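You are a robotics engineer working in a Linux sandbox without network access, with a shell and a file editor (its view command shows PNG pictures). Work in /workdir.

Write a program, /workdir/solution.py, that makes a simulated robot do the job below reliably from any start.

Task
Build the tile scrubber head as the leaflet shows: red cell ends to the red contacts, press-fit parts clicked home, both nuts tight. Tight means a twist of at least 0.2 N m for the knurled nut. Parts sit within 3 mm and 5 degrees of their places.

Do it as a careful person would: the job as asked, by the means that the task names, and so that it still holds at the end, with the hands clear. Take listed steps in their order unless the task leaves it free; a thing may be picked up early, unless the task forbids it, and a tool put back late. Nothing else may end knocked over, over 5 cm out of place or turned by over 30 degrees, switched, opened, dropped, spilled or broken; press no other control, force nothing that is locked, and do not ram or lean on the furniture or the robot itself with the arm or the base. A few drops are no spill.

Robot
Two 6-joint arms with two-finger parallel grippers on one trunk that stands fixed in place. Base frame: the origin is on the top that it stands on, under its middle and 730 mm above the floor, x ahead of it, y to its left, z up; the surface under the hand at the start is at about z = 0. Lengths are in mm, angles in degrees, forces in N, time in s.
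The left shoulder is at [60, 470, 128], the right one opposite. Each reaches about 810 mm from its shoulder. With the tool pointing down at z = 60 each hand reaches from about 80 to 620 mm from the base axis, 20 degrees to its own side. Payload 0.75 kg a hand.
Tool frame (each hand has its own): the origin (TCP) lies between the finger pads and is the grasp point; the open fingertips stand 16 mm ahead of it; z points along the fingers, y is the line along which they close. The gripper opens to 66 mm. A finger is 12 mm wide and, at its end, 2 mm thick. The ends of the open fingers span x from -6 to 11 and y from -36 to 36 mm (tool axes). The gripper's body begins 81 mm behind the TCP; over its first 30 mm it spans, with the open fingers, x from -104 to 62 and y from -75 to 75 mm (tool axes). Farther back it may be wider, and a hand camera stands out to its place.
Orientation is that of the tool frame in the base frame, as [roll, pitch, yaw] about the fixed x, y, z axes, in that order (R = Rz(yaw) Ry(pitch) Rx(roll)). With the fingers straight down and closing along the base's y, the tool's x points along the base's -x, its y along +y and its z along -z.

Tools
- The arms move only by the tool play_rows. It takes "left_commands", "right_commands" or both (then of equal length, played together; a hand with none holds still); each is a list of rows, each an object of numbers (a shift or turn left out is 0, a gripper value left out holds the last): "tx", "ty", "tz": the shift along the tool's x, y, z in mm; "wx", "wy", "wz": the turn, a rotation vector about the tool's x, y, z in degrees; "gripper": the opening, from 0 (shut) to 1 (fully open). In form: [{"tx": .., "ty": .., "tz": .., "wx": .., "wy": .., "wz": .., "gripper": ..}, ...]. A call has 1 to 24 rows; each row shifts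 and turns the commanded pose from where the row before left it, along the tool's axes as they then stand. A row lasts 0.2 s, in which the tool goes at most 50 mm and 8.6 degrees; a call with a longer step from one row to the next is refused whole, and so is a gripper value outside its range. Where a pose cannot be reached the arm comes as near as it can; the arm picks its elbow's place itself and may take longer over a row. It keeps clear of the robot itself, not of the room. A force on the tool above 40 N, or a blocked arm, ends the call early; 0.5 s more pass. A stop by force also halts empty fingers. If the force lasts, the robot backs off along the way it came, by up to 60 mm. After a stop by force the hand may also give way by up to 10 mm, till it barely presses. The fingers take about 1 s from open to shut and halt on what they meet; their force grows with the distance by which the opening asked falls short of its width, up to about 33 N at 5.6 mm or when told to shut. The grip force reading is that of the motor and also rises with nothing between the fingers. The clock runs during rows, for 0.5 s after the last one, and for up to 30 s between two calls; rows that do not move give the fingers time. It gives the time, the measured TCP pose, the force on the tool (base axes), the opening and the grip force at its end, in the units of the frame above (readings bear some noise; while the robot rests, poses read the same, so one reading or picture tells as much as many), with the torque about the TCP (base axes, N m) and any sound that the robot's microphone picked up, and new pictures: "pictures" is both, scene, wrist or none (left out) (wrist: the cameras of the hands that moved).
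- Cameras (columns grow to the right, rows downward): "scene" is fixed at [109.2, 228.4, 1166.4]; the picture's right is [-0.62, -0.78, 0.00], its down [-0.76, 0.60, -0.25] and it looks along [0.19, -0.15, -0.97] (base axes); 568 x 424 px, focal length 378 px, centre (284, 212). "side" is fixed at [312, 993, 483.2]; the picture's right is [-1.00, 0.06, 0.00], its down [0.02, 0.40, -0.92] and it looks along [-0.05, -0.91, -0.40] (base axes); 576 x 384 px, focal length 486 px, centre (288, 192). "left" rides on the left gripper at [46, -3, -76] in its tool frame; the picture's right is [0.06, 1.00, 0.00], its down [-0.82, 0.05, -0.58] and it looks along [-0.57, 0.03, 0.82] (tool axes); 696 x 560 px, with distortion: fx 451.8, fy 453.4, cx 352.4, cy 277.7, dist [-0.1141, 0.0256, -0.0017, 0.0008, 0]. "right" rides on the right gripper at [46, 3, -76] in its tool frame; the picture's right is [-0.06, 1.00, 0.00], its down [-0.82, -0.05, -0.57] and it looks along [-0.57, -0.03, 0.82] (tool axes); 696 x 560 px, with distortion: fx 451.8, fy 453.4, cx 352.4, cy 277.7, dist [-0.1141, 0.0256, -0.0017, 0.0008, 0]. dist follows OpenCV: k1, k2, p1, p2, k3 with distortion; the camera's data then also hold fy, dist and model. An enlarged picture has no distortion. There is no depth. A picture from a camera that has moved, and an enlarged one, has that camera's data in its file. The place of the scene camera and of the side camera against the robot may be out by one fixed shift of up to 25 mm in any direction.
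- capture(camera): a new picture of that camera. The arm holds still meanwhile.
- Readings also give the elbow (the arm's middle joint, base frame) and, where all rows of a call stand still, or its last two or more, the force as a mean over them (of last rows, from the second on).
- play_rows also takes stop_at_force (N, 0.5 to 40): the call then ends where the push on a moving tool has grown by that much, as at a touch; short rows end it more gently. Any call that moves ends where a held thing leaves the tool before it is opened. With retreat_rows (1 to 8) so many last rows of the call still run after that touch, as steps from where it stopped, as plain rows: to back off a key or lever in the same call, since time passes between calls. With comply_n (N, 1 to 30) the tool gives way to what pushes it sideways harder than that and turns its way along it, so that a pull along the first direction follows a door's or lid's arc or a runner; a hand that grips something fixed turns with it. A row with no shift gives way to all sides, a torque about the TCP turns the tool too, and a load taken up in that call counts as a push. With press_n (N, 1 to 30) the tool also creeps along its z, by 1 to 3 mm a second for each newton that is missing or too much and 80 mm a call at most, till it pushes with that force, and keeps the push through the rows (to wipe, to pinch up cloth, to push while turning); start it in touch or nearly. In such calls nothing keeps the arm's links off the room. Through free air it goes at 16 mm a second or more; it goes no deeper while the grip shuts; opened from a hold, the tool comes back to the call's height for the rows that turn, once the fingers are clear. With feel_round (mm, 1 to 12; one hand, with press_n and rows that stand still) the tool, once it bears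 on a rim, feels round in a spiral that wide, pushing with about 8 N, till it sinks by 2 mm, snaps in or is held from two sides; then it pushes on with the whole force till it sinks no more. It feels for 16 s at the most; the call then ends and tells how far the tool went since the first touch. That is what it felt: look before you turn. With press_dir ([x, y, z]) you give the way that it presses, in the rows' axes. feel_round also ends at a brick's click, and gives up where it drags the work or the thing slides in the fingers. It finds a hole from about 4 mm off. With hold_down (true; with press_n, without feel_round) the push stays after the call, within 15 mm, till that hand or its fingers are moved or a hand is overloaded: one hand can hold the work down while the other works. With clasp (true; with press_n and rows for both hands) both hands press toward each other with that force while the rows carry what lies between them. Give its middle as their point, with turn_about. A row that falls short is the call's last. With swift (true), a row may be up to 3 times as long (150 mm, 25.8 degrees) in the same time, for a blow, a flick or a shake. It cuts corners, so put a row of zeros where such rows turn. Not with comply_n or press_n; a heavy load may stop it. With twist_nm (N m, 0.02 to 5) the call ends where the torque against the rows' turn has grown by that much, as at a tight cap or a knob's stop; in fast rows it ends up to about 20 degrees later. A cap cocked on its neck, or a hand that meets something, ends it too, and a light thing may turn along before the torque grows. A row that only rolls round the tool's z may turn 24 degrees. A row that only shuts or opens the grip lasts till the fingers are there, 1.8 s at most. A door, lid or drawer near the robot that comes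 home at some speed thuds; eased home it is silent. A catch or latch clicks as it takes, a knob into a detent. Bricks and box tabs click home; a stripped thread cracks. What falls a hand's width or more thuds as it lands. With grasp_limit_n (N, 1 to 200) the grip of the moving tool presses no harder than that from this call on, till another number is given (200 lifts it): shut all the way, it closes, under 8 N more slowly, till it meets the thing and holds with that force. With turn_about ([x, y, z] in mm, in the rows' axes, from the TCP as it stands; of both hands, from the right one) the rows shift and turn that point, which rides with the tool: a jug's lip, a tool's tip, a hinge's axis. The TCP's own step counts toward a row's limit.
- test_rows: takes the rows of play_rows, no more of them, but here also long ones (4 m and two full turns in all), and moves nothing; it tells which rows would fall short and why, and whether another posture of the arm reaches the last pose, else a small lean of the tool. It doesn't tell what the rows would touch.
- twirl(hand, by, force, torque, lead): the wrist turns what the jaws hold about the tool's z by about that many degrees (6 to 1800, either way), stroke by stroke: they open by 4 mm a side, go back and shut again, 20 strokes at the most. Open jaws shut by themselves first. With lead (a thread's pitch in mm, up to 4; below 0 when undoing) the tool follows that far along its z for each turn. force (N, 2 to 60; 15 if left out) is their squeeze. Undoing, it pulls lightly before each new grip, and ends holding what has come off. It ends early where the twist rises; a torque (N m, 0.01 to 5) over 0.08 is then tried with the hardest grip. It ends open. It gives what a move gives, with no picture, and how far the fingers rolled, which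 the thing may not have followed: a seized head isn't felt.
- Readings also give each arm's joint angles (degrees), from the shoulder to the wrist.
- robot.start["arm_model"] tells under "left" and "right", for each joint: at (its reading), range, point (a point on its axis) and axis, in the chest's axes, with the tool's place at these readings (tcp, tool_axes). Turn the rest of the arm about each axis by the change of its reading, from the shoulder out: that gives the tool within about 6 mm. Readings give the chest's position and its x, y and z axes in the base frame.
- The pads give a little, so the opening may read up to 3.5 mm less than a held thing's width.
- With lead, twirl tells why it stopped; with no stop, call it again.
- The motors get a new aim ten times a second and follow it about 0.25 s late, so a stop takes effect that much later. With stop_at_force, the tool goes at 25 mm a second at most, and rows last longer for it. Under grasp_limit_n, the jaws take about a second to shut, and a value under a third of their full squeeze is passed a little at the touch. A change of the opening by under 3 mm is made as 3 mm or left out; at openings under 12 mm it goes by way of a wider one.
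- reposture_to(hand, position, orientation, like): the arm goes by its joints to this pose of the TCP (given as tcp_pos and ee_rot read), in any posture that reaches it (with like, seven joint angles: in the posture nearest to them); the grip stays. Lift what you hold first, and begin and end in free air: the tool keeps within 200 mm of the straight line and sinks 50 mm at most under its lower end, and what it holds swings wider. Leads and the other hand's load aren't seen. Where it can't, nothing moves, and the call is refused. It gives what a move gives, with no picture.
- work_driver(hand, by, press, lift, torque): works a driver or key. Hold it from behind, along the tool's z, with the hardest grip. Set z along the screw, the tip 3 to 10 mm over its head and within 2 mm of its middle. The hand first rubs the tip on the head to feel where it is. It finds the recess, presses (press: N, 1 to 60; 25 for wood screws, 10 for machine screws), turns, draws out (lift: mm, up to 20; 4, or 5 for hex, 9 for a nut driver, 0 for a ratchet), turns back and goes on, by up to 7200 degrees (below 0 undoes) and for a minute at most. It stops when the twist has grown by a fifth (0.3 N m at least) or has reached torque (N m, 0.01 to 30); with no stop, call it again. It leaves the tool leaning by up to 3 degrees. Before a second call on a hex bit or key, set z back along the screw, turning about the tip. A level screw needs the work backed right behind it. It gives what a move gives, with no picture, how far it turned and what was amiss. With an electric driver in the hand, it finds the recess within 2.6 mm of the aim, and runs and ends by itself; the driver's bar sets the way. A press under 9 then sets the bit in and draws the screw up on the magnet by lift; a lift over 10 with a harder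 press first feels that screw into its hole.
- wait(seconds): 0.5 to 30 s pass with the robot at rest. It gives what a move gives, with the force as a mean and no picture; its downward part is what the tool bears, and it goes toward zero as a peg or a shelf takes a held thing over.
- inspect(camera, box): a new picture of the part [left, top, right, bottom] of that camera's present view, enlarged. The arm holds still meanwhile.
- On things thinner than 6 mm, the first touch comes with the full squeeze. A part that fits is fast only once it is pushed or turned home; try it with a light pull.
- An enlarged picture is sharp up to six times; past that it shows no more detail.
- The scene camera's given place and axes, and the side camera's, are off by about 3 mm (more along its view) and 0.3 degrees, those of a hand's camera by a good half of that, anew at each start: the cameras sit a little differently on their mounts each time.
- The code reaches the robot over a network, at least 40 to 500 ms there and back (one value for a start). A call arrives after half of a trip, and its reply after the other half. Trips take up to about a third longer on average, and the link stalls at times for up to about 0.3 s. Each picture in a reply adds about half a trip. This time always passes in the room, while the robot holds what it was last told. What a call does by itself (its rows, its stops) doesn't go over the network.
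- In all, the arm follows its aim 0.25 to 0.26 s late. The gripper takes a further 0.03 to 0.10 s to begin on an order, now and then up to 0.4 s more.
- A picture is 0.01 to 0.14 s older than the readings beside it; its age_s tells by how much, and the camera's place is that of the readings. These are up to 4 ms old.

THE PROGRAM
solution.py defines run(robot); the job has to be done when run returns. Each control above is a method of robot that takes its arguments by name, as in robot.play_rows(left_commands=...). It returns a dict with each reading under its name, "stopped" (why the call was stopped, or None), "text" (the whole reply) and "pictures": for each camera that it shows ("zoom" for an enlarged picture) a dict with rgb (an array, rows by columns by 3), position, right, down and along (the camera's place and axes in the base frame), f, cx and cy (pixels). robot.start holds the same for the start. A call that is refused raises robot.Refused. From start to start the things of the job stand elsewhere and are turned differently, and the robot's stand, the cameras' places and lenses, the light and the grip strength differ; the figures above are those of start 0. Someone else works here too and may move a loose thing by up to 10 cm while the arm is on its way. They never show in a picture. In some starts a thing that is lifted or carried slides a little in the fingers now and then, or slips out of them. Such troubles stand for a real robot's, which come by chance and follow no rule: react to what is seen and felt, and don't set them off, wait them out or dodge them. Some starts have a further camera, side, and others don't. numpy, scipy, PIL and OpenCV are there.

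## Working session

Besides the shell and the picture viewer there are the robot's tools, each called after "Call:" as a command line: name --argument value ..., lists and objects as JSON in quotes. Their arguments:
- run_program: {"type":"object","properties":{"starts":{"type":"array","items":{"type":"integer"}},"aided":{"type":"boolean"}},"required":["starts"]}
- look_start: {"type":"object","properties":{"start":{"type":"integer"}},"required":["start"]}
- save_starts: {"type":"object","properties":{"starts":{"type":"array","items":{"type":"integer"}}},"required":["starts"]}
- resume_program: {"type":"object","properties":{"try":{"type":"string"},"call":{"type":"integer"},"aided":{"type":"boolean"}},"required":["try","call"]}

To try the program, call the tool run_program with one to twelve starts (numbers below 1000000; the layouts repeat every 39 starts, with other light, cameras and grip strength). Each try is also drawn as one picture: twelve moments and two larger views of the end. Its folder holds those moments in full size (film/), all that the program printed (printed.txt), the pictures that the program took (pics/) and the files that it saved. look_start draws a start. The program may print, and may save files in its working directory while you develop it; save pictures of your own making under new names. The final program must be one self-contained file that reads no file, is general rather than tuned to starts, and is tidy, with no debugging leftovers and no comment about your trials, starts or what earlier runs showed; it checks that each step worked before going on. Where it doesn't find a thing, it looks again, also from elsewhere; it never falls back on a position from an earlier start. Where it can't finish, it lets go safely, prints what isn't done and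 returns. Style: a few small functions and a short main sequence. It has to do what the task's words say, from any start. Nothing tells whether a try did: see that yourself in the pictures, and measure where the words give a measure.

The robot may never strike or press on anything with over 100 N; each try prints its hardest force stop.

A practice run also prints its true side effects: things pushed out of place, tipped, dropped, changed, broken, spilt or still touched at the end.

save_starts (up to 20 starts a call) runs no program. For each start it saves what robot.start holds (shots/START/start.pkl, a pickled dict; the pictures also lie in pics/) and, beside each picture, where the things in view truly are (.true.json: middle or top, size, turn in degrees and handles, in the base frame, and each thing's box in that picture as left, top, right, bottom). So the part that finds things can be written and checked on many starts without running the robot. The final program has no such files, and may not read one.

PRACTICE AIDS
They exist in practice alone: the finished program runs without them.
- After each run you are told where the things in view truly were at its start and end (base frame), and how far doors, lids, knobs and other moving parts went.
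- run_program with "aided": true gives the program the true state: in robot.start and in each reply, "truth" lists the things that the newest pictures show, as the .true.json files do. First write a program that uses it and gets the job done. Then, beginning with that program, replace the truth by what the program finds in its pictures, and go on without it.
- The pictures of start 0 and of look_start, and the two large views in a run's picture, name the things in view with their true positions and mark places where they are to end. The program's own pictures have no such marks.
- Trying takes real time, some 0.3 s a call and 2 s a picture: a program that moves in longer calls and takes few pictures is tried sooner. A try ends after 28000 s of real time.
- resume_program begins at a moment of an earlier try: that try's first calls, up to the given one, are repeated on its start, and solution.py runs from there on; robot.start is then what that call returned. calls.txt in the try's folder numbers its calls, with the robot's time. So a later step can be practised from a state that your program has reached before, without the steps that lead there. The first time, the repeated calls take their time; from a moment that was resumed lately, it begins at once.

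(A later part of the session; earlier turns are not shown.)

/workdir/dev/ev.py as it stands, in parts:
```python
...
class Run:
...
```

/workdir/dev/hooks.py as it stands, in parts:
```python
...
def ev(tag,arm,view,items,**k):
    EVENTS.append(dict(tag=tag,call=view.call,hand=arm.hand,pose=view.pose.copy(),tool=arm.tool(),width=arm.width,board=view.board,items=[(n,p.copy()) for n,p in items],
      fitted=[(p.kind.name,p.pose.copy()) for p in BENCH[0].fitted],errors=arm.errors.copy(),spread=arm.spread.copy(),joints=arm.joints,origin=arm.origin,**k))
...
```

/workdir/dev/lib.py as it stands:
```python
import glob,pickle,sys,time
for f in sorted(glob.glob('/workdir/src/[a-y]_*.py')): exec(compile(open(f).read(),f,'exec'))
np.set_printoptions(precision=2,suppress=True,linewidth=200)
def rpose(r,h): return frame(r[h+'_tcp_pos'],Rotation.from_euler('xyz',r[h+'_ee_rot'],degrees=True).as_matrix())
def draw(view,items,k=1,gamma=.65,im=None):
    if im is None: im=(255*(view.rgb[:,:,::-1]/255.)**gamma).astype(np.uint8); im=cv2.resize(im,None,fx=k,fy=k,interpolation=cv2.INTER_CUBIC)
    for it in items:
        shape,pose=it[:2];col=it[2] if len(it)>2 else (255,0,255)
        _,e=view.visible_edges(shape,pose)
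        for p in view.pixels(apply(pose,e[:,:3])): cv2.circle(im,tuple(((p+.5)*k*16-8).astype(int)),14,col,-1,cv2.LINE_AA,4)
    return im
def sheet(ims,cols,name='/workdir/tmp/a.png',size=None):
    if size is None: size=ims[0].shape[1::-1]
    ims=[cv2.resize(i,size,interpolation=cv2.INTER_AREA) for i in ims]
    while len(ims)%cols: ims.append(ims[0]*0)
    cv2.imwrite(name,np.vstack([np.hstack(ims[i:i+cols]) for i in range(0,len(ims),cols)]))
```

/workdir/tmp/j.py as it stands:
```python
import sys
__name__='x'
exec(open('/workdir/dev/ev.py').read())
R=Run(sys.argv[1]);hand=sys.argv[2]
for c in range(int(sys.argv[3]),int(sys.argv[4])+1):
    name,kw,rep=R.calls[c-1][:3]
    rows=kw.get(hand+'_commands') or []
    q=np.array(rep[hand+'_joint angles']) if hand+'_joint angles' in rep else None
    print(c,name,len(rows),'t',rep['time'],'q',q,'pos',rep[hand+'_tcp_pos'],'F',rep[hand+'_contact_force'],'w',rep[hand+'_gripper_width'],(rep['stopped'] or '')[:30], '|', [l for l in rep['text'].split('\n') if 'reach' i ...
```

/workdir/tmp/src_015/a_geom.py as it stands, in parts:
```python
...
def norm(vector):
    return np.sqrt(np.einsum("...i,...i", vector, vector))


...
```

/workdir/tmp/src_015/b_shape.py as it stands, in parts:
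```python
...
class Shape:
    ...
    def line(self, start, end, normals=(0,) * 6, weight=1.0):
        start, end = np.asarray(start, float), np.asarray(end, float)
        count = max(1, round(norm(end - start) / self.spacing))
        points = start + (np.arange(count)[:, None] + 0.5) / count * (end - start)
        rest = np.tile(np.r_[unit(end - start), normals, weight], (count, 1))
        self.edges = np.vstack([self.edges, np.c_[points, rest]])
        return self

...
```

```bash
cd /workdir; awk '$1>=94 && $1<=128' runs/015_start8/trace.txt | grep -E "roll|stroke" | sed 's/ M \[.*//' | cut -c1-130; echo; awk '$1>=190 && $1<=216' runs/015_start8/trace.txt | grep -E "roll|stroke" | sed 's/ M \[.*//' | cut -c1-130; python3 tmp/j.py 015:8 right 95 106 | cut -c1-100
```

```text
  96  258.7   stroke from [ 1.2  1.9 14.2] to [-0.4 -1.1  0.1] [-0.7  0.3 -0.1]
  97  265.0   roll 300 [24  0] aim [-56.7  -0.5  72.8] J6 149.8 tip [-56.5  -0.4  68.3] w24.4
  98  269.1   roll -300 [24] aim [-56.1  -0.8  72.1] J6 -149.7 tip [-55.9  -1.2  66.3] w35.4
  99  271.2   stroke from [ 0.9 -0.5 -6.6] to [-1.4 -0.7 -2.7] [-0.   0.3 -0.1]
 100  273.1   stroke from [-1.4 -0.7 -2.7] to [-0.2  0.7  1.2] [ 0.5 -0.2  0. ]
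 101  279.0   roll 300 [24  0] aim [-56.6  -0.5  74.3] J6 150.3 tip [-55.9  -0.3  79.6] w24.4
 102  283.1   roll -300 [24] aim [-55.7  -0.1  73.8] J6 -149.3 tip [-56.    0.1  78.5] w35.4
 103  285.6   stroke from [0.9 1.1 6.3] to [-0.4  0.5  4.2] [0.1 0.  0. ]
 104  287.4   stroke from [-0.4  0.5  4.2] to [-0.1  0.4 -0.5] [-0.1  0.4 -0.1]
 105  294.2   roll 300 [24  0] aim [-57.2  -1.2  71.9] J6 149.6 tip [-55.8  -1.2  70.3] w24.4
 106  298.4   roll -300 [24] aim [-56.4  -1.3  71.4] J6 -149.4 tip [-55.7  -0.8  71.6] w35.4
 107  303.7   roll 300 [24  0] aim [-57.4  -1.6  71.6] J6 149.8 tip [-55.8  -1.   70.9] w24.4
 108  307.9   roll -300 [24] aim [-56.5  -1.5  70.9] J6 -149.4 tip [-55.8  -0.7  70.8] w35.4
 109  313.1   roll 300 [24  0] aim [-57.4  -2.2  70.9] J6 149.8 tip [-55.8  -2.4  70.3] w24.4
 110  316.4   roll -213 [24] aim [-58.3   1.2  70.5] J6 -61.8 tip [-58.    1.2  72. ] w34.4
 111  322.6   roll 126 [6.  3.3] aim [-58.2   1.9  69.3] J6 63.0 tip [-52.   -0.9  73.8] w24.0
 112  325.3   roll -125 [24] aim [-57.6   2.   69.6] J6 -61.7 tip [-56.1   3.5  75.1] w35.0
 113  327.5   stroke from [1.2 0.4 5.4] to [-0.5  0.  -2.2] [-0.4  0.3 -0.3]
 114  335.9   roll 126 [6.  3.3] aim [-58.5   2.5  67.4] J6 62.8 tip [-51.4  -1.1  67.3] w24.2
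 115  338.6   roll -125 [24] aim [-58.2   1.9  67.6] J6 -61.8 tip [-57.1   2.5  69.5] w35.2
 116  347.2   roll 126 [6.  3.3] aim [-58.6   2.4  67.1] J6 62.8 tip [-51.4  -0.9  69.2] w24.4
 117  349.9   roll -125 [24] aim [-58.3   1.9  67.5] J6 -61.3 tip [-59.7   4.1  68.2] w34.4
 118  352.1   stroke from [-2.5  1.  -1.3] to [-1.9  1.2  0.4] [ 0.3  0.1 -0.4]
 119  353.9   stroke from [-1.9  1.2  0.4] to [-0.4  1.9  1.5] [ 0.5 -0.1 -0.1]
 120  355.9   stroke from [-0.4  1.9  1.5] to [-0.2  0.3  1.4] [-0.  -0.3  0. ]
 121  364.7   roll 126 [6.  3.3] aim [-57.3   2.   67.9] J6 62.6 tip [-51.3  -0.3  70.7] w24.2
 122  367.4   roll -125 [24] aim [-56.8   1.4  68.2] J6 -61.5 tip [-57.1   3.5  69.4] w35.2
 123  374.4   roll 126 [6.  3.3] aim [-57.1   3.   68.1] J6 63.1 tip [-51.2  -0.2  69.2] w24.0
 124  377.1   roll -125 [24] aim [-57.2   2.   67.4] J6 -61.4 tip [-58.4   5.1  69.9] w35.0
 125  379.3   stroke from [-1.5  1.5  0.1] to [-1.7  1.6 -0.7] [-0.6  0.1 -0.2]
 126  381.2   stroke from [-1.7  1.6 -0.7] to [-0.8  2.9  3. ] [-0.   0.1 -0.3]
 127  383.1   stroke from [-0.8  2.9  3. ] to [-2.2  1.6  3.4] [-0.5  0.3  0.2]
 128  390.6   roll 126 [6.  3.3] aim [-56.4   1.8  67.9] J6 62.5 tip [-45.7  -1.4  64.4] w24.0

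 192  560.7   stroke from [ 1.2 -2.2 25.6] to [-0.6  1.7 -1.4] [0.3 0.3 0.1]
 193  562.6   stroke from [-0.6  1.7 -1.4] to [ 0.1  0.8 -0.9] [ 0.  -0.   0.1]
 194  566.9   roll 300 [24  0] aim [56.2  0.2 73.2] J6 -154.2 tip [56.5 -0.7 74.1] w25.2
 195  571.0   roll -300 [24] aim [56.5  0.1 72.5] J6 144.7 tip [56.9  0.  79.8] w35.0
 196  573.2   stroke from [ 0.7 -0.4  6.5] to [-1.1  1.6 -4.9] [ 0.5  0.5 -0.1]
 197  575.1   stroke from [-1.1  1.6 -4.9] to [ 1.  -0.2 -3.5] [-0.   0.1 -0.2]
 198  577.1   stroke from [ 1.  -0.2 -3.5] to [-0.2  0.4 -6.1] [0.4 0.1 0.2]
 199  583.3   roll 300 [24  0] aim [56.2  0.4 71.2] J6 -154.4 tip [56.8 -1.  70.7] w24.8
 200  587.4   roll -300 [24] aim [56.5  0.2 70.5] J6 144.8 tip [56.   0.9 73.5] w34.8
 201  592.2   roll 300 [24  0] aim [55.8  0.2 70.8] J6 -154.2 tip [56.7 -0.9 72.9] w25.0
 202  596.3   roll -300 [24] aim [56.6 -0.1 69.8] J6 144.8 tip [56.8 -0.8 74.2] w34.8
 203  598.5   stroke from [ 1.1 -0.9  2.1] to [-1.2  1.1 -1.2] [ 0.3  0.3 -0.2]
 204  600.4   stroke from [-1.2  1.1 -1.2] to [-0.7  0.3 -5.4] [ 0.2  0.3 -0.1]
 205  602.3   stroke from [-0.7  0.3 -5.4] to [-0.   0.7 -2.5] [ 0.1 -0.1 -0.2]
 206  608.5   roll 300 [24  0] aim [55.5  0.3 69.1] J6 -154.5 tip [56.7 -0.7 69.8] w24.8
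 207  613.0   roll -300 [24] aim [56.   0.2 68.5] J6 144.7 tip [56.4  1.6 69.4] w34.8
 208  615.0   stroke from [ 0.5  1.4 -2.2] to [ 0.1 -0.4 -1.6] [-0.1 -0.2  0.1]
 209  620.5   roll 300 [24  0] aim [55.3 -0.1 69.6] J6 -154.5 tip [56.1 -0.6 72. ] w25.0
 210  624.6   roll -300 [24] aim [55.9 -0.3 69. ] J6 144.4 tip [56.9  1.9 67.3] w34.8
 211  626.8   stroke from [ 1.   1.6 -3.8] to [ 0.1 -0.1 -1.2] [-0.1 -0.2 -0.2]
 212  631.7   roll 300 [24  0] aim [54.8 -0.8 70.7] J6 -154.0 tip [56.3 -0.7 76.3] w24.6
 213  635.0   roll -213 [24] aim [58.6 -0.2 70.4] J6 57.5 tip [59.  -0.5 81.1] w34.6
 214  637.1   stroke from [-1.1 -1.  10.4] to [ 1.6 -0.4  3.2] [-0.2 -0.3 -0.2]
 215  639.0   stroke from [ 1.6 -0.4  3.2] to [-1.1  0.7 -0.6] [ 0.5  0.4 -0.2]
 216  644.7   roll 126 [6.  3.3] aim [59.4 -0.  68.6] J6 -67.2 tip [56.  -3.6 68.7] w24.8
95 play_rows 24 t 256.9 q [  58.8   41.5    0.    47.2    3.    89.2 -149.4] pos [336.6, 6.4, 120.8]
96 play_rows 4 t 258.7 q [  58.9   43.1    0.    47.     2.7   90.  -149.5] pos [335.4, 4.0, 106.4] 
97 play_rows 15 t 265.0 q [ 58.8  43.1   0.   47.8   2.8  88.8 149.7] pos [336.1, 5.2, 101.8] F [11.
98 play_rows 16 t 269.1 q [  58.8   43.1    0.    48.3    2.7   88.4 -149.7] pos [336.6, 4.4, 99.8] 
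99 play_rows 5 t 271.2 q [  58.8   42.7    0.    48.4    3.    88.7 -149.6] pos [334.6, 4.2, 103.7] 
100 play_rows 6 t 273.1 q [  58.8   42.4    0.    48.     2.9   88.6 -149.7] pos [335.8, 5.4, 107.5]
101 play_rows 15 t 279.0 q [ 58.8  42.5   0.   46.8   2.7  89.8 150.3] pos [336.3, 5.0, 113.2] F [1.
102 play_rows 16 t 283.1 q [  58.8   42.5    0.    47.1    2.7   89.4 -149.3] pos [336.2, 5.4, 112.1
103 play_rows 6 t 285.6 q [  58.9   42.5    0.    47.4    2.8   89.5 -149.4] pos [335.1, 4.9, 109.9]
104 play_rows 6 t 287.4 q [  58.8   42.9    0.    47.6    3.1   89.3 -149.5] pos [335.6, 4.9, 105.2]
105 play_rows 15 t 294.2 q [ 58.8  42.7   0.   48.1   2.8  88.7 149.6] pos [336.3, 4.3, 104.1] F [10
106 play_rows 16 t 298.4 q [  58.8   42.6    0.    48.1    2.7   88.6 -149.5] pos [336.4, 4.6, 105.3
```

```bash
cd /workdir; cat > tmp/t2.py <<'EOF'
__name__='x'
exec(open('/workdir/dev/ev.py').read())
for name in ['015:%d'%s for s in (8,10,14,16,17,18)]+['014:11','014:12','014:19']:
    R=Run(name);out={'Q':[],'S':[],'P':[],'B':[]}
    for i,(n,kw,rep) in enumerate(R.calls):
        if n!='play_rows': continue
        h='left' if 'left_commands' in kw else 'right';rows=kw[h+'_commands']
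        T=rpose(rep,h);m=-np.array(rep[h+'_moment'])@T[:3,2]
        if 'twist_nm' in kw:
            k='Q' if kw['grasp_limit_n' ] ==12 else 'P' if kw['twist_nm']==.3 else 'S' if 1 else ''
        elif len(rows)>4 and rows[-2].get('wz',0)<-15 and abs(rows[-2].get('wx',0))<.01: k='B'
        else: continue
        st=rep['stopped'] or ''
        out[k].append('%.0f%s'%(100*m,'T' if 'torque' in st else 'X' if st else ''))
    print(name);
    for k in 'SP': print('  ',k,' '.join(out[k])[:230])
    for k in 'QB': v=np.array([float(x) for x in out[k] if x[-1] not in 'TX']);print('  ',k,len(v),len(v) and '%.1f +- %.1f max %.0f'%(v.mean(),v.std(),np.abs(v).max()),end='')
    print()
print([k for k in rep if 'left' in k])
EOF
sed -i "s/kw\['grasp_limit_n' \]/kw.get('grasp_limit_n')/" tmp/t2.py; python3 tmp/t2.py 2>&1 | cut -c1-250 | head -50
```

```text
015:8
   S 5 6 12 7 5 18 -11X 16 14 -8X 7 -2T 2 8 48 -29X 27 39 -2T
   P 6 5
   Q 11 2.7 +- 2.0 max 5   B 25 -3.2 +- 2.1 max 8
015:10
   S 8 6 6 6 6 -29T 42 -17T 38 -28T 11 7 35 24 21 43 4 -3X
   P 4 0 5
   Q 11 3.9 +- 2.7 max 8   B 25 -1.8 +- 2.4 max 6
015:14
   S 9 6 10
   P 
   Q 13 6.9 +- 8.0 max 34   B 14 -3.1 +- 2.2 max 7
015:16
   S 5 5 5 8 7 47 -6X 22 28 30 32 35 32 2X 35 40 41 43 46 47 -2X
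   P 
   Q 12 4.8 +- 1.8 max 8   B 30 -3.0 +- 1.7 max 7
015:17
   S 5 8 19 -0X 18 17 21 -3X 12 14 -5T 13 2 20 42 -12T -2X
   P 13 32
   Q 11 4.1 +- 2.9 max 8   B 25 -3.0 +- 2.2 max 7
015:18
   S 7 4 4 5 7 27 -0X 37 48 45 51 50 52 46 -6X 41 43 31 37 35 -7X 11 11 7 1T 29 33 26 33 3X
   P 3
   Q 11 3.2 +- 2.0 max 7   B 36 -2.7 +- 2.1 max 8
014:11
   S 5 5 8 9 11 -21T 16 12 9 11 10 11 -26T
   P -14T -22T
   Q 10 2.5 +- 2.8 max 8   B 21 -3.4 +- 3.4 max 11
014:12
   S 4 3 7 7 7 -20T 5 8 5 5 1 -29T
   P -12T -7T
   Q 10 5.0 +- 1.9 max 10   B 20 -5.0 +- 1.7 max 10
014:19
   S 3 6 -3T 5 7 -27T 14 15 15 13 12 -31T
   P 5 -5T -8T
   Q 10 4.7 +- 2.4 max 8   B 19 -4.7 +- 2.3 max 9
['left_tcp_pos', 'left_ee_rot', 'left_contact_force', 'left_moment', 'left_gripper_width', 'left_finger_force', 'left_joint angles', 'left_elbow', "left joints allow a turn about the tool's z of"]
```

```bash
cd /workdir; awk '/ PART 11/{p=1} p' runs/015_start17/trace.txt | grep -E "roll 126|roll 42|SETBACK|PART|GAVE|SEEN" | sed 's/stopped in //; s/the commanded pose.*//; s/\[6.  3.3\] //' | awk '/SEEN/{s=$8" "$9; next} {print substr($0,1,150), "| h", s}' | head -42
```

```text
  82  230.8 PART 11 knurled nut cpu 62 | h 
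 100  288.6 SETBACK in pick the part has moved | h 
 114  300.5 PART 11 knurled nut cpu 87 | h 
 149  448.9   roll 126 aim [-58.5   2.3  70.8] J6 59.3 tip [-53.    0.2  71.2] w24.1 M [0.48, -0.1, 0.07] F [-4.3, -7.0, 0.5] 33.3 | h -4.5 0.7
 151  460.8   roll 126 aim [-58.1   3.4  70.7] J6 60.2 tip [-52.5   0.1  68.9] w24.1 M [0.25, 0.01, 0.08] F [-2.1, -5.4, 0.5] 32.6 | h -5.2 0.8
 153  471.0   roll 126 aim [-58.2   3.3  70.7] J6 59.9 tip [-51.4  -0.3  68. ] w24.1 M [-0.04, 0.26, 0.17] F [10.2, 12.1, 3.0] 32.7 | h -5.8 0.7
 155  483.4 SETBACK in roll row 23 (right hand): the held thing left the tool;  | h -6.2 0.6
 172  497.6 PART 11 knurled nut cpu 113 | h -6.2 0.6
 178  542.3   roll 126 aim [-52.9  -0.4  69.3] J6 -61.9 tip [-59.2  -5.2  68.5] w24.2 M [-0.24, -0.22, 0.18] F [-2.5, 0.4, -1.1] 33.1 | h -7.3 -0.2
 181  553.0   roll 126 aim [-52.3   0.5  71.7] J6 -61.9 tip [-59.2  -4.7  72.8] w24.2 M [-0.15, -0.12, 0.17] F [1.3, -4.8, 1.4] 32.9 | h -0.1 -7.1
 183  564.4   roll 126 aim [-52.1   0.   71.9] J6 -62.1 tip [-59.8  -6.1  72. ] w24.1 M [-0.06, 0.05, 0.21] F [-0.5, -6.0, 1.0] 33.7 | h -0. -7.6
 188  579.7 SETBACK in roll row 17 (left hand): the held thing left the tool;  | h -0.1 -7.2
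 188  579.7 GAVE UP | h -0.1 -7.2
 205  593.6 PART 12 knurled nut cpu 137 | h -0.1 -7.2
 266  809.4   roll 126 aim [59.5  0.8 68.1] J6 -61.6 tip [53.2 -5.9 71.9] w25.0 M [-0.09, 0.33, 0.07] F [10.8, -14.2, 9.6] 33.1 | h -5.2 -1.4
 269  821.7   roll 126 aim [59.1  1.3 68.3] J6 -61.7 tip [53.8 -5.2 70.1] w25.1 M [0.22, 0.61, 0.08] F [13.5, -16.9, 10.6] 32.9 | h -6.3 -0.6
 271  832.8   roll 126 aim [59.1  1.3 67.9] J6 -57.0 tip [54.5 -5.4 72.8] w24.8 M [0.32, 0.18, -0.04] F [1.4, -1.5, 1.6] 33.1 | h -6.3 -0.1
 273  841.1   roll 42 [2.  3.3] aim [59.4 -1.2 67.6] J6 -19.6 tip [56.5 -4.8 73.8] w24.8 M [0.12, 0.53, 0.07] F [12.8, -16.6, 1.8] 33.0 | h -6.3 0.1
 275  851.2   roll 126 aim [60.   1.8 67.8] J6 -61.5 tip [53.4 -6.1 73.5] w24.9 M [0.19, 0.46, 0.08] F [12.9, -18.9, 1.6] 33.2 | h -6.7 -0.3
 280  866.9   roll 126 aim [60.3  2.  66.5] J6 -61.9 tip [59.9 -2.3 81.1] w0.0 M [0.24, 0.24, 0.01] F [12.1, -13.1, 4.4] 25.8 | h -7.4 -0.4
 280  866.9 SETBACK in tighten the fingers slipped off the nut | h -7.4 -0.4
 296  879.1 PART 12 knurled nut cpu 168 | h -7.4 -0.4
 300  918.3   roll 126 aim [59.9 -0.7 68.6] J6 -62.0 tip [55.2 -5.4 69.4] w25.1 M [-0.03, 0.21, 0.17] F [-0.5, -0.8, 3.4] 33.2 | h -7.4 0.4
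 305  935.8   roll 126 aim [58.4 -1.6 69.5] J6 -60.7 tip [52.7 -9.8 70.5] w25.4 M [0.35, 0.46, 0.4] F [15.8, -22.9, 10.8] 33.4 | h -1.3 -8.
 308  942.4   roll 126 aim [58.1  0.1 68.6] J6 62.4 tip [60.1 -0.2 68.9] w25.5 M [-0.25, -0.24, -0.12] F [-13.0, 16.7, -1.8] 33.1 | h -7.1 -0.1
 313  956.5   roll 42 [2.  3.3] aim [57.8 -2.5 67.7] J6 -19.1 tip [57.  -5.4 75.5] w24.1 M [0.15, 0.45, 0.28] F [14.4, -16.7, 2.9] 33.1 | h -7.8 0.7
 315  965.5 SETBACK in roll row 23 (left hand): the held thing left the tool;  | h -7.2 0.
 316  966.8 SETBACK in let_go row 1 (left hand): the held thing left the tool;  | h -7.2 0.
 316  966.8 GAVE UP | h -7.2 0.
```

```bash
cd /workdir; cat > tmp/t3.py <<'EOF'
__name__='x'
exec(open('/workdir/dev/ev.py').read())
first=True
for name in sys.argv[1:]:
    R=Run(name);line=[];last=None;pend=None
    for i,(n,kw,rep) in enumerate(R.calls):
        if n!='play_rows': continue
        h='left' if 'left_commands' in kw else 'right';rows=kw[h+'_commands']
        T=rpose(rep,h);m=-np.array(rep[h+'_moment'])@T[:3,2]
        if 'twist_nm' in kw:
            st=rep['stopped'] or ''
            pend='%d:%.0f m%.0f%s'%(i+1,sum(r.get('wz',0) for r in rows[1:]),100*m,'T' if 'torque' in st else 'X' if st else ''),T
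        for t in rep.get('truth') or []:
            if 'nut' in t['name'] and t['middle'][2]>80:
                if first: print(t);first=False
                yaw=t['turn']
                if pend and norm(pend[1][:2,3]-t['middle'][:2])<25: line.append('%s d%.0f z%.1f'%(pend[0],(last-yaw)%360 if last is not None else 0,t['middle'][2]))
                pend=None;last=yaw
    print(name,' | '.join(line))
EOF
python3 tmp/t3.py 015:17 015:16 015:18 015:8 015:10 015:14 014:11 014:12 014:19 2>&1 | cut -c1-900 | head -30
```

```text
Traceback (most recent call last):
  File "/workdir/tmp/t3.py", line 14, in <module>
    if 'nut' in t['name'] and t['middle'][2]>80:
                              ~^^^^^^^^^^
KeyError: 'middle'
```

```bash
cd /workdir; cat > tmp/t4.py <<'EOF'
__name__='x'
exec(open('/workdir/dev/ev.py').read())
R=Run('015:17')
print([t for t in R.calls[151][2]['truth'] if 'nut' in t['name']])
EOF
python3 tmp/t4.py | cut -c1-900
```

```text
[{'name': 'knurled nut', 'centre': [338.0, 6.0, 87.0], 'size': [26.0, 26.0, 14.0], 'yaw': 101.0, 'tilt': 0, 'foot_top_z': [80.0, 94.0]}]
```

```bash
cd /workdir; sed -i "s/t\['middle'\]/t['centre']/g; s/t\['turn'\]/t['yaw']/; s/if first: print(t);first=False/pass/" tmp/t3.py; python3 tmp/t3.py 015:17 015:16 015:18 015:8 015:10 015:14 014:11 014:12 014:19 2>&1 | cut -c1-900 | head -30
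```

```text
015:17 131:300 m7 d295 z92.0 | 134:300 m-1 d292 z93.0 | 137:300 m5 d298 z91.0 | 141:300 m2 d300 z90.0 | 143:300 m1 d299 z89.0 | 145:300 m1 d299 z88.0 | 149:126 m5 d125 z88.0 | 151:126 m8 d122 z87.0 | 153:126 m19 d123 z87.0 | 178:126 m18 d2 z87.0 | 181:126 m17 d1 z87.0 | 183:126 m21 d1 z87.0 | 188:126 m-3X d7 z92.0
015:16 97:300 m5 d289 z92.0 | 100:300 m6 d300 z91.0 | 102:300 m7 d300 z91.0 | 104:300 m8 d299 z90.0 | 106:300 m4 d300 z89.0 | 109:126 m5 d125 z89.0 | 111:126 m5 d126 z88.0 | 116:126 m5 d126 z88.0 | 118:126 m8 d127 z88.0 | 120:126 m7 d126 z87.0 | 122:126 m47 d113 z87.0 | 124:126 m-6X d16 z87.0 | 144:126 m22 d1 z87.0 | 146:126 m28 d1 z87.0 | 148:126 m30 d1 z87.0 | 150:126 m32 d1 z87.0 | 152:126 m35 d1 z87.0 | 157:126 m32 d1 z87.0 | 159:126 m2X d1 z90.0 | 179:126 m35 d1 z87.0 | 182:126 m40 d1 z87.0 | 184:126 m41 d0 z87.0 | 186:126 m43 d1 z87.0 | 188:126 m46 d2 z87.0 | 190:126 m47 d1 z87.0 | 195:126 m-2X d1 z88.0
015:18 97:300 m5 d300 z92.0 | 100:300 m2 d296 z92.0 | 102:300 m7 d297 z91.0 | 104:300 m2 d297 z90.0 | 106:300 m5 d291 z89.0 | 110:126 m7 d125 z89.0 | 112:126 m4 d124 z88.0 | 115:126 m4 d127 z88.0 | 119:126 m5 d123 z88.0 | 121:126 m7 d123 z89.0 | 123:126 m27 d90 z87.0 | 125:126 m-0X d16 z87.0 | 146:126 m37 d2 z87.0 | 148:126 m48 d1 z87.0 | 150:126 m45 d2 z87.0 | 152:126 m51 d1 z87.0 | 156:126 m50 d0 z87.0 | 161:126 m52 d1 z87.0 | 163:126 m46 d1 z87.0 | 165:126 m-6X d1 z87.0 | 188:126 m41 d1 z87.0 | 190:126 m43 d1 z87.0 | 192:126 m31 d0 z87.0 | 194:126 m37 d0 z87.0 | 196:126 m35 d1 z87.0 | 201:126 m-7X d0 z92.0
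015:8 194:300 m-1 d295 z92.0 | 199:300 m5 d297 z91.0 | 201:300 m2 d300 z91.0 | 206:300 m5 d299 z90.0 | 209:300 m5 d302 z89.0 | 212:300 m4 d297 z89.0 | 216:126 m7 d123 z88.0 | 221:126 m-2T d0 z88.0 | 223:42 m6 d45 z91.0 | 228:126 m2 d31 z87.0 | 251:126 m8 d133 z87.0 | 253:126 m48 d52 z87.0 | 258:126 m-29X d10 z87.0 | 280:126 m27 d1 z87.0 | 282:126 m39 d1 z87.0 | 287:126 m-2T d0 z87.0 | 292:42 m5 d0 z87.0
015:10 242:300 m7 d308 z93.0 | 244:300 m4 d302 z91.0 | 246:300 m6 d300 z90.0 | 248:300 m5 d300 z90.0 | 250:300 m-2 d300 z89.0 | 252:300 m1 d299 z88.0 | 257:126 m11 d123 z88.0 | 260:126 m7 d122 z87.0 | 264:126 m35 d115 z87.0 | 269:126 m24 d10 z87.0 | 271:126 m21 d2 z87.0 | 273:126 m43 d11 z87.0 | 278:126 m4 d2 z87.0 | 298:126 m-3X d1 z94.0
015:14 135:300 m7 d288 z93.0 | 138:300 m4 d299 z91.0 | 140:300 m3 d300 z92.0 | 142:300 m8 d300 z90.0 | 144:300 m5 d301 z89.0 | 147:126 m9 d125 z88.0 | 150:300 m7 d293 z88.0 | 153:126 m6 d124 z87.0 | 157:300 m34 d131 z90.0 | 182:126 m10 d0 z87.0
014:11 319:300 m3 d295 z92.0 | 321:300 m8 d298 z91.0 | 323:300 m-2 d300 z91.0 | 325:300 m6 d300 z90.0 | 327:300 m2 d300 z89.0 | 330:126 m5 d126 z88.0 | 332:126 m5 d123 z88.0 | 334:126 m8 d125 z88.0 | 336:126 m9 d126 z87.0 | 338:126 m11 d126 z87.0 | 340:126 m-21T d51 z87.0 | 349:42 m-14T d0 z87.0
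014:12 386:300 m3 d296 z92.0 | 388:300 m6 d298 z91.0 | 390:300 m4 d301 z90.0 | 392:300 m5 d299 z90.0 | 394:300 m10 d300 z89.0 | 397:126 m5 d124 z89.0 | 399:126 m8 d123 z88.0 | 401:126 m5 d126 z88.0 | 403:126 m5 d126 z87.0 | 405:126 m1 d131 z87.0 | 407:126 m-29T d44 z87.0 | 416:42 m-7T d0 z87.0
014:19 338:300 m6 d308 z92.0 | 340:300 m8 d299 z91.0 | 342:300 m5 d300 z90.0 | 344:300 m8 d301 z90.0 | 346:300 m6 d285 z89.0 | 349:126 m14 d124 z89.0 | 351:126 m15 d119 z88.0 | 353:126 m15 d119 z88.0 | 355:126 m13 d120 z88.0 | 357:126 m12 d121 z87.0 | 359:126 m-31T d87 z87.0 | 367:42 m-8T d2 z87.0
```

```bash
cd /workdir; for s in 7 13 15 1 3 5; do echo -n "$s: "; awk '/ PART /{p=$4} /HEARD/{printf "%s:%s@%s ", p, $4, $1} /TAMP/{printf "%s:TAMP@%s ", p,$1} /STOPPED/{printf "x "} /SETBACK/{printf "%s:SB@%s ", p,$1}' runs/015_start$s/trace.txt | cut -c1-420; echo; done; awk '/ PART 0/{p=1} /PART 1 /{exit} p' runs/015_start13/trace.txt | grep -vE "stroke|register True" | cut -c1-170 | sed -n 8,62p
```

```text
7: 0:snap@42 x 1:SB@66 x 1:SB@68 x 1:SB@70 1:TAMP@71 1:snap@82 2:TAMP@108 2:snap@113 3:snap@129 4:snap@142 7:snap@159 

13: x 0:SB@55 x 0:SB@57 x 0:SB@59 0:SB@60 x 0:SB@113 x 0:SB@115 x 0:SB@117 0:SB@118 x 0:SB@171 x 0:SB@174 x 0:SB@176 0:SB@177 1:snap@209 2:SB@233 2:TAMP@241 2:snap@247 3:snap@258 4:snap@270 7:SB@273 7:SB@292 7:SB@313 

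15: 0:snap@65 1:snap@82 2:SB@106 2:SB@117 2:TAMP@147 2:snap@154 x 3:SB@162 3:snap@191 4:snap@207 x 7:SB@237 x 7:SB@239 7:TAMP@240 x 7:snap@251 7:SB@251 

1: 0:snap@68 x 1:SB@89 x 1:SB@91 1:TAMP@92 1:snap@104 2:TAMP@120 2:snap@127 3:snap@146 4:snap@159 x 7:SB@178 x 7:SB@180 7:TAMP@181 x 7:SB@194 x 7:SB@196 x 7:SB@198 

3: 0:SB@62 0:SB@83 0:SB@101 1:TAMP@128 x 1:snap@137 1:SB@137 2:SB@189 2:SB@208 2:SB@211 3:SB@243 3:SB@253 3:snap@285 4:TAMP@298 4:snap@303 7:SB@310 7:SB@327 7:SB@344 

5: 0:TAMP@44 0:snap@51 1:TAMP@69 1:snap@76 2:TAMP@104 2:snap@111 3:TAMP@122 3:snap@126 4:TAMP@139 4:snap@144 7:TAMP@159 7:snap@165 

  33  104.8   hold s0.62 e43 slid [ 0.4  0.2  0.3 -0.1 -2.7 -0.6] at [128.4 133.   28.8] ax [ 55.4 -14.1] F [-2.6  2.3 -8.5] w18.9
  33  104.8   flipped e10 
  33  104.8  place STAGE tilt 90 tooltilt 10 q [ 77.  43.  64.  13.  72. 105.]
  35  115.4   hold s0.68 e45 slid [-0.3 -0.4  4.5  1.4  4.6  0.9] at [-201.4  -23.6   -5.1] ax [-49.9 -27.8] F [-1.8 12.1  1.3] w18.9
  37  120.5   let go 33 w32.7
  41  140.1   sight fuse True T m1.65 s0.72 tilt 90 [-210.2  -30.8   -9.8] moved [ 1.8 -0.8  0.3] turned -0 arm [ 0.3 -1.6 -3.1 -0.8 -0.2  0. ]
  41  140.1  grip right w20 tooltilt 52 q [103.  18. 129. -79.  48. 139.]
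  42  143.7   sight fuse True  m1.54 s0.73 tilt 90 [-212.3  -31.6   -9.9] moved [-2.1 -0.8 -0.1] turned 0 arm [-0.2 -1.1 -1.7 -0.4 -0.   0.1]
  43  145.4   fingers 30 -> 30.0 tip [-213.2  -33.1    0.1]
  45  148.4   fingers 0 -> 18.9 tip [-215.4  -33.4  -10.9]
  46  150.9   let go None w18.9
  46  150.9   hold s0.88 e26 slid [ 4.5 -0.4  5.4 -0.1 17.1  0.3] at [-199.6  -25.5    4.8] ax [-46.3 -29. ] F [ 0.8 -2.2 -8.7] w18.9
  46  150.9   flipped e18 
  46  150.9  place SEAT tooltilt 20 q [  63.   47.   47.  -17.   76. -113.]
  48  159.8   hold s0.82 e26 slid [ 1.3  0.1 -1.7  0.4  0.5 -0.3] at [46.6 78.6 47.6] ax [-0.9 -1.1] F [-14.3 -26.3  -4.7] w18.9
  48  159.8   off [ 2.4  0.3 11.1]
  49  162.7   hold s0.83 e26 slid [ 0.2 -0.  -0.7 -0.2 -0.2  0.3] at [43.8 78.9 41.9] ax [-0.5 -0.8] F [3.9 7.3 5.1] w18.9
  49  162.7   off [-0.3  0.7  5.5]
  49  162.7  lined up h 5.5
  50  165.9   dip 13.5 push 2 went [-0.4 -0.7 -6.9] F [ -7.4 -15.9   8.4]
  50  165.9   hold s0.84 e27 slid [-0.   0.  -0.1  0.  -0.  -0. ] at [43.5 77.8 35.3] ax [-0.3 -0.3] F [ -7.4 -15.9   8.4] w18.9
  50  165.9   off [-0.6 -0.3 -1.1]
  51  168.2   hold s0.83 e26 slid [ 0.  -0.   0.  -0.1  0.   0.2] at [45.5 78.3 34.6] ax [-0.8 -0.6] F [-11.3 -19.9   8.9] w18.9
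  51  168.2   off [1.4 0.1 7.4]
  52  170.0   dip 1.0 push 9 went [-0.1  0.1 -0.2] F [ 7.4 16.4 19.2]
  53  171.3   dip 1.0 push 15 went [-0.3  0.  -0.3] F [ -7.  -15.6  11.1]
  54  172.6   dip 1.0 push 21 went [-0.2  0.  -0.2] F [10.1 21.3 28. ]
  55  174.2 STOPPED stopped in row 2 (right hand): the force on the tool passed its limit at 40 N (the reading
  55  174.2 SETBACK in dip stopped in row 2 (right hand): the force on the tool passed its limit at 40 N (the reading
  56  175.7   dip 1.0 push 15 went [-0.3  0.3 -0.3] F [11.1 22.3 17.3]
  57  177.3 STOPPED stopped in row 3 (right hand): the force on the tool passed its limit at 40 N (the reading
  57  177.3 SETBACK in dip stopped in row 3 (right hand): the force on the tool passed its limit at 40 N (the reading
  58  178.9   dip 1.0 push 15 went [-0.2  0.5 -0.2] F [11.2 21.6 17. ]
  59  180.5 STOPPED stopped in row 4 (right hand): the force on the tool passed its limit at 40 N (the reading
  59  180.5 SETBACK in dip stopped in row 4 (right hand): the force on the tool passed its limit at 40 N (the reading
  60  183.5   let go 26 w25.8
  60  183.5   SEEN s0.39 e9 [ 0.1 -0.2 11.2  0.8  1.3  0.6]
  60  183.5 SETBACK in insert the part did not stay in its seat
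  61  187.6   let go 34 w33.9
  77  196.6 survey origin [353.4 -45.5  17. ] missing [] inside ['fuse', 'pinion'] scene moved [-0.1 -0.3 -0.  -0.   0.  -0. ]
  77  196.6 PART 0 fuse cpu 52
  79  230.4 overlook [44.  78.  36.5] 190 left
  79  230.4   UNSEEN s0.27 e4 [ 0.1  0.7 -1.2 -2.2 -0.6 -0.4]
  80  234.4   sight fuse True T m1.65 s0.76 tilt 67 [50.  79.4 45.5] moved [ 5.6  1.7 -5.9] turned 66 arm [ 0.  -0.1  0.4  0.1 -0.2  0. ]
  80  234.4  grip left w20 tooltilt 32 q [  62.   33.   77.  -31.   63. -116.]
  82  245.8   sight fuse True  m1.40 s0.59 tilt 72 [50.  79.  47.5] moved [-0.  -0.3  2. ] turned 5 arm [ 0.6  0.2  0.5  0.1 -0.2  0. ]
  83  247.5   fingers 30 -> 29.7 tip [51.2 79.6 62. ]
  85  250.4   fingers 0 -> 19.2 tip [51.4 78.5 45. ]
  86  253.2   let go None w19.2
  86  253.2   housing moved False
  86  253.2   hold s0.60 e40 slid [-1.1  0.4  1.4  1.2 -1.5 -1.6] at [37.4 82.4 61. ] ax [ 53.4 -13.2] F [-0.2  1.5 -8.7] w19.2
  86  253.2   flipped e4 
  86  253.2  place STAGE tilt 90 tooltilt 9 q [ 77.  44.  61.  12.  75. 105.]
  88  263.8   hold s0.69 e44 slid [ 0.2  0.1 -1.5  0.6  3.6  0.6] at [-200.5  -23.4    4.5] ax [-49.7 -28.3] F [-1.7 12.5  2.7] w19.2
  90  269.9   let go 33 w33.0
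```

```bash
cd /workdir; python3 dev/ev.py 015:13:33,41,42,46,48,51,60,80 2>&1 | tail -3; awk '/ PART 0/{p=1} /PART 1 /{exit} p' runs/015_start13/trace.txt | grep -vE "stroke|register True" | cut -c1-170 | sed -n 1,8p
```

```text
  26   85.1 PART 0 fuse cpu 27
  28   94.2   sight fuse True T m1.60 s0.69 tilt 90 [142.  130.9   7. ] moved [-0.7 -0.9  0.1] turned -0 arm [-1.   0.7 -2.6  0.2  0.4  0. ]
  28   94.2  grip left w20 tooltilt 8 q [  42.   45.   56.   -1.   73. -150.]
  29   97.7   sight fuse True  m1.53 s0.64 tilt 90 [141.6 130.7   7. ] moved [-0.4 -0.2 -0.1] turned 0 arm [-0.3  0.2 -0.8  0.   0.1  0. ]
  30   99.3   fingers 30 -> 30.0 tip [143.  132.2  13. ]
  32  102.1   fingers 0 -> 18.9 tip [141.4 129.9   4.5]
  33  104.8   let go None w18.9
  33  104.8   hold s0.62 e43 slid [ 0.4  0.2  0.3 -0.1 -2.7 -0.6] at [128.4 133.   28.8] ax [ 55.4 -14.1] F [-2.6  2.3 -8.5] w18.9
```

View /workdir/tmp/a.png

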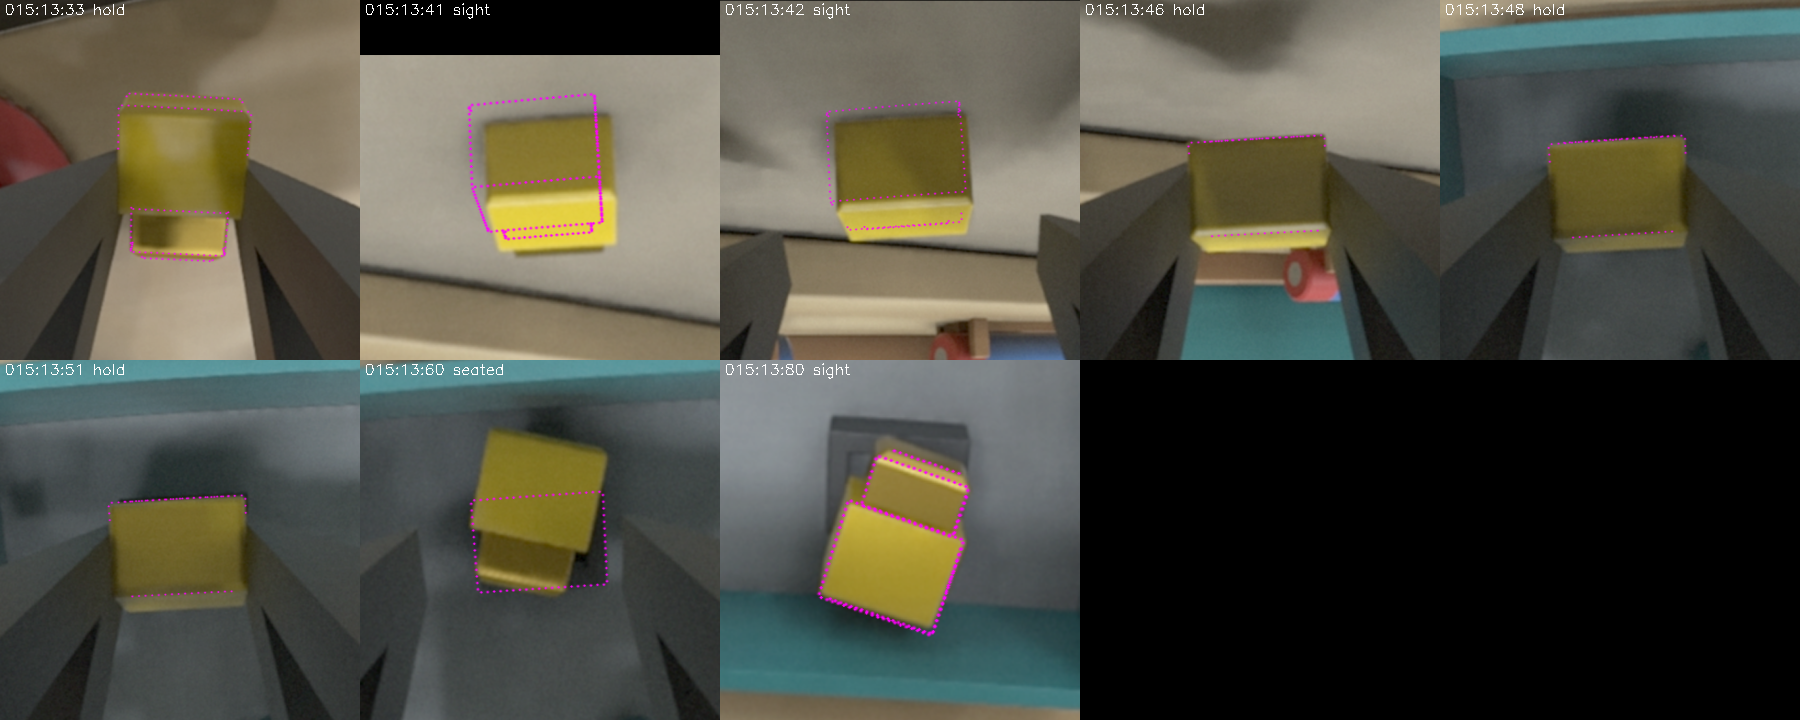

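```bash
cd /workdir; cat dev/ev.py | cut -c1-220; sed -n '/^def polish/,/^def locate/p' src/e_find.py; sed -n '/^def refine/,/^def best_shifts/p' src/c_view.py
```

```text
exec(open('/workdir/dev/lib.py').read())
import json
KINDS={k.name:k for g in KIN for k in g}
class Run:
    def __init__(s,name):
        s.dir='/workdir/runs/%s_start%s'%tuple(name.split(':'));L=pickle.load(open(s.dir+'/log.pkl','rb'));s.__dict__.update(L)
    def pic(s,call,cam):
        p=dict(s.calls[call-1][2]['pictures'][cam]);k=sum(cam in c[2]['pictures'] for c in s.calls[:call-1])
        f=sorted((int(f.split('/')[-1].split('_')[0]),f) for f in glob.glob('%s/pics/*_%s.png'%(s.dir,cam)) if '/000_' not in f)[k][1];p['rgb']=cv2.imread(f)[:,:,::-1].copy();return p
    def view(s,e):
        scr=[(sh,e['tool']@frame((0,k*e['width']/2,0)),1.2) for sh,k in zip(FINGERS,(-1,1))]
        v=View(s.pic(e['call'],e['hand']),e['tool']@s.mounts[e['hand']] if e['tag']!='sight' else e['pose'],scr,e['board']);return v
    def assembly(s,e): return Group([(HOUSING,np.eye(4))]+[(KINDS[n].rough,p) for n,p in e['fitted']])
    def true_origin(s):
        c=[t for t in s.truth if t['name']=='battery cell'][0]['centre'];return np.array([round((c[0]+123-45)/50)*50+45,round((c[1]-60-5)/50)*50+5,17.])
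    def true(s,e,name,near):
        T=[t for t in s.calls[e['call']-1][2].get('truth',[]) if t['name']==name]
        if not T: return None
        t=dict(min(T,key=lambda t:norm(np.array(t['centre'])-s.true_origin()-near)));t['at']=np.array(t['centre'])-s.true_origin();return t
def crop(v,im,point,half,k):
    x,y=(v.pixels(point)*k).astype(int);h=int(half*k);im=np.pad(im,((2000,2000),(2000,2000),(0,0)));x,y=np.clip([x,y],-1000,2400)+2000
    return im[y-h:y+h,x-h:x+h].copy()
def show(specs,cols=4,size=400,tags=('sight','hold','seated'),full=False):
    ims=[]
    for spec in specs:
        name,calls=spec.rsplit(':',1);R=Run(name)
        for c in map(int,calls.split(',')):
            E=[e for e in R.events if e['call']==c and e['tag'] in tags] or [e for e in R.events if e['call']==c]
            e=E[-1];v=R.view(e);items=[(KINDS[n].shape,p) for n,p in e['items']]
            im=draw(v,items+([(R.assembly(e),np.eye(4),(0,255,0))] if e['tag']!='sight' and full else []),k=2)
            if items and not full:
                K=KINDS[e['items'][0][0]];m=apply(items[0][1],K.middle);im=crop(v,im,m,min(280,1.7*K.radius*v.scale_at(m)),2)
            im=cv2.resize(im,(size,size if not full else size*560//696),interpolation=cv2.INTER_AREA);cv2.putText(im,'%s:%d %s'%(name,c,e['tag']),(4,14),0,.5,(255,255,255));ims.append(im)
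    sheet(ims,cols)
if __name__=='__main__':
    a=[x for x in sys.argv[1:] if x!='full'];show(a,*((3,620) if 'full' in sys.argv else (5,360)),full='full' in sys.argv)
def polish(view, kind, pose, stiffness):
    """The fit of a part's full shape, teeth and all, from a pose that is nearly right."""
    if kind is CELL:
        pose = max(pose, kind.flipped(pose), key=lambda way: view.colour_at(apply(way, RED_END), "red"))
    reaches = np.maximum(view.scale_at(pose[:3, 3]) * np.array([1.2, 0.8, 0.6, 0.5, 0.4]), 2)
    starts = [pose @ frame(rotation=rz(90 * k / kind.teeth)) for k in range(4)] if kind.teeth else [pose]
    best = max((refine(view, kind.shape, start, start, stiffness, reaches[:2]) for start in starts), key=lambda fit: fit.evidence)
    return refine(view, kind.shape, best.pose, best.pose, stiffness, reaches[2:])


def rated(view, kind, like, fits):
    """The fits, the best first; their merit joins what the edges and the colours tell."""
    covers, _ = cover(view, kind, like, np.array([fit.pose for fit in fits]), 1.0)
    for fit, share in zip(fits, covers):
        fit.merit = fit.evidence / (2 * math.pi * kind.radius) + share + fit.score
    return sorted(fits, key=lambda fit: -fit.merit)


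def track(view, kind, like, poses, reach, stiffness, tries=3):
    """The best fit of a part within reach (mm) of one of these poses, led by its edges."""
    scale = view.scale_at(apply(poses[0], kind.middle))
    stride, count = 2 + (scale > 2) + (reach * scale > 45), math.ceil(tries / len(poses))
    places = [(score, shifted(pose, view.pose[:3, :2] @ shift / scale))
              for pose in poses for score, shift in best_shifts(view, kind.rough, pose, int(reach * scale), stride, count)]
    starts = [poses[0], *(pose for _, pose in sorted(places, key=lambda place: -place[0])[:tries])]
    reaches, unlike = np.maximum(min(kind.radius, 30) * scale * np.array([0.16, 0.11, 0.08]), 2.5), []
    for fit in rated(view, kind, like, [refine(view, kind.rough, pose, pose, stiffness, reaches) for pose in starts]):
        if all(norm(gap(other, matched(kind, fit.pose, other)) / (2, 2, 4, 8, 8, 8)) > 1 for other in unlike):
            unlike.append(fit.pose)
    return rated(view, kind, like, [polish(view, kind, pose, stiffness) for pose in unlike[:5]])[0]


def search(view, kind, like, poses, reach, stiffness, tries):
    """The best fit of a part within reach (mm) of one of these poses, led first by its colours."""
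    covers, poses = cover(view, kind, like, poses, reach)
    return track(view, kind, like, poses[np.argsort(-covers)[:8 * tries]], 2 + 0.12 * kind.radius, stiffness, tries)


def seeds(view, kind, like, scale):
    """Pixels where the part's colours gather in a sharp spot of its size, the clearest first."""
    step = max(1, int(kind.radius * scale / 6))
    own, sharp = (cv2.resize(layer, None, fx=1 / step, fy=1 / step, interpolation=cv2.INTER_AREA) for layer in (like.clip(0), view.sharp))
    sigma = 0.45 * kind.radius * scale / step
    spots = cv2.GaussianBlur(own, (0, 0), sigma) - cv2.GaussianBlur(own, (0, 0), 2.2 * sigma)
    y, x = np.nonzero((spots == cv2.dilate(spots, np.ones((5, 5)))) & (spots > 0.08))
    clearness = spots * np.minimum(cv2.GaussianBlur(sharp, (0, 0), 1.5 * sigma) * kind.radius * scale, 3)
    return (np.c_[x, y][np.argsort(-clearness[y, x])] + 0.5) * step - 0.5


def recognise(view, kind, like, point, terrain, method=search):
    """The best fit of a loose part at a point: in one of its rests, unless it clearly leans."""
    def fit_of(rotations, tilt, tries, handicap, **ground):
        poses = grounded(view, kind, posed(kind, point, rotations), **ground)
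        fit = method(view, kind, like, poses, 0.5 * kind.radius, firmness((6, 6, 3), (tilt, tilt, 10)), tries)
        lowest = apply(fit.pose, kind.corners)
        astray = lowest[:, 2].min() - ground["level"] if "level" in ground else terrain.clearance(lowest)
        fit.merit -= handicap + 0.05 * max(0, abs(astray) - 4 - 0.01 * view.pose[2, 3])
        fit.merit -= 0.35 * ("level" in ground and abs(support(kind, fit.pose, terrain) - ground["level"]) > 2)
        return fit

    levels = terrain.levels(point, kind.radius + 6)
    fits = [fit_of(kind.headings(rest, min(15, 600 / kind.radius)), 0.4, 4, 0.07 * (index > 0), level=level)
            for index, rest in enumerate(kind.rests) for level in levels]
    if kind.radius < 100:
        fits.append(fit_of(kind.attitudes, 10, 14, 0.12 if len(levels) > 1 else 0.35, terrain=terrain))
    return max(fits, key=lambda fit: fit.merit)


def locate(view, kind, terrain, wanted, around, ignored, most=3):
def refine(view, shape, pose, prior, stiffness, reaches=(8, 5, 3, 2, 2)):
    """Pulls a pose onto the picture's edges; stiffness is the information matrix of the prior pose."""
    for reach in reaches:
        _, edges = view.visible_edges(shape, pose)
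        if len(edges) < 12:
            return Fit(pose)
        points, pixels, normals = view.trace(edges, pose)
        offsets, strength = view.match(pixels, normals, reach)
        pull, step, off = view.pull(points, normals, pose[:3, 3]), np.zeros(6), gap(prior, pose)
        for width in (0.6 * reach, 0.4 * reach, 0.3 * reach):
            weight = edges[:, 6] * strength / (1 + ((offsets - pull @ step) / width) ** 2) ** 2
            information = (pull.T * weight) @ pull / max(1.0, 0.15 * reach ** 2)
            drive = (pull.T * weight) @ offsets / max(1.0, 0.15 * reach ** 2)
            step = np.linalg.solve(information + stiffness, drive - stiffness @ off)
        pose = nudged(pose, step)
    agreement = strength * np.exp(-0.5 * ((offsets - pull @ step) / 1.2) ** 2)
    cell = max(2.0, shape.spacing * view.scale_at(pose[:3, 3]))
    _, index, crowd = np.unique((pixels // cell) @ [1, 4096], return_inverse=True, return_counts=True)
    evidence = ((agreement - 0.25) / crowd[index]).sum() * cell / view.scale_at(pose[:3, 3])
    return Fit(pose, float(np.average(agreement, weights=edges[:, 6])), evidence, information)


def firmness(shift, angle):
    """Information matrix for these standard deviations, in mm and degrees."""
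    return np.diag(1 / np.r_[np.broadcast_to(shift, 3), np.broadcast_to(angle, 3)].astype(float) ** 2)


def best_shifts(view, shape, pose, reach, stride, count=1):
```

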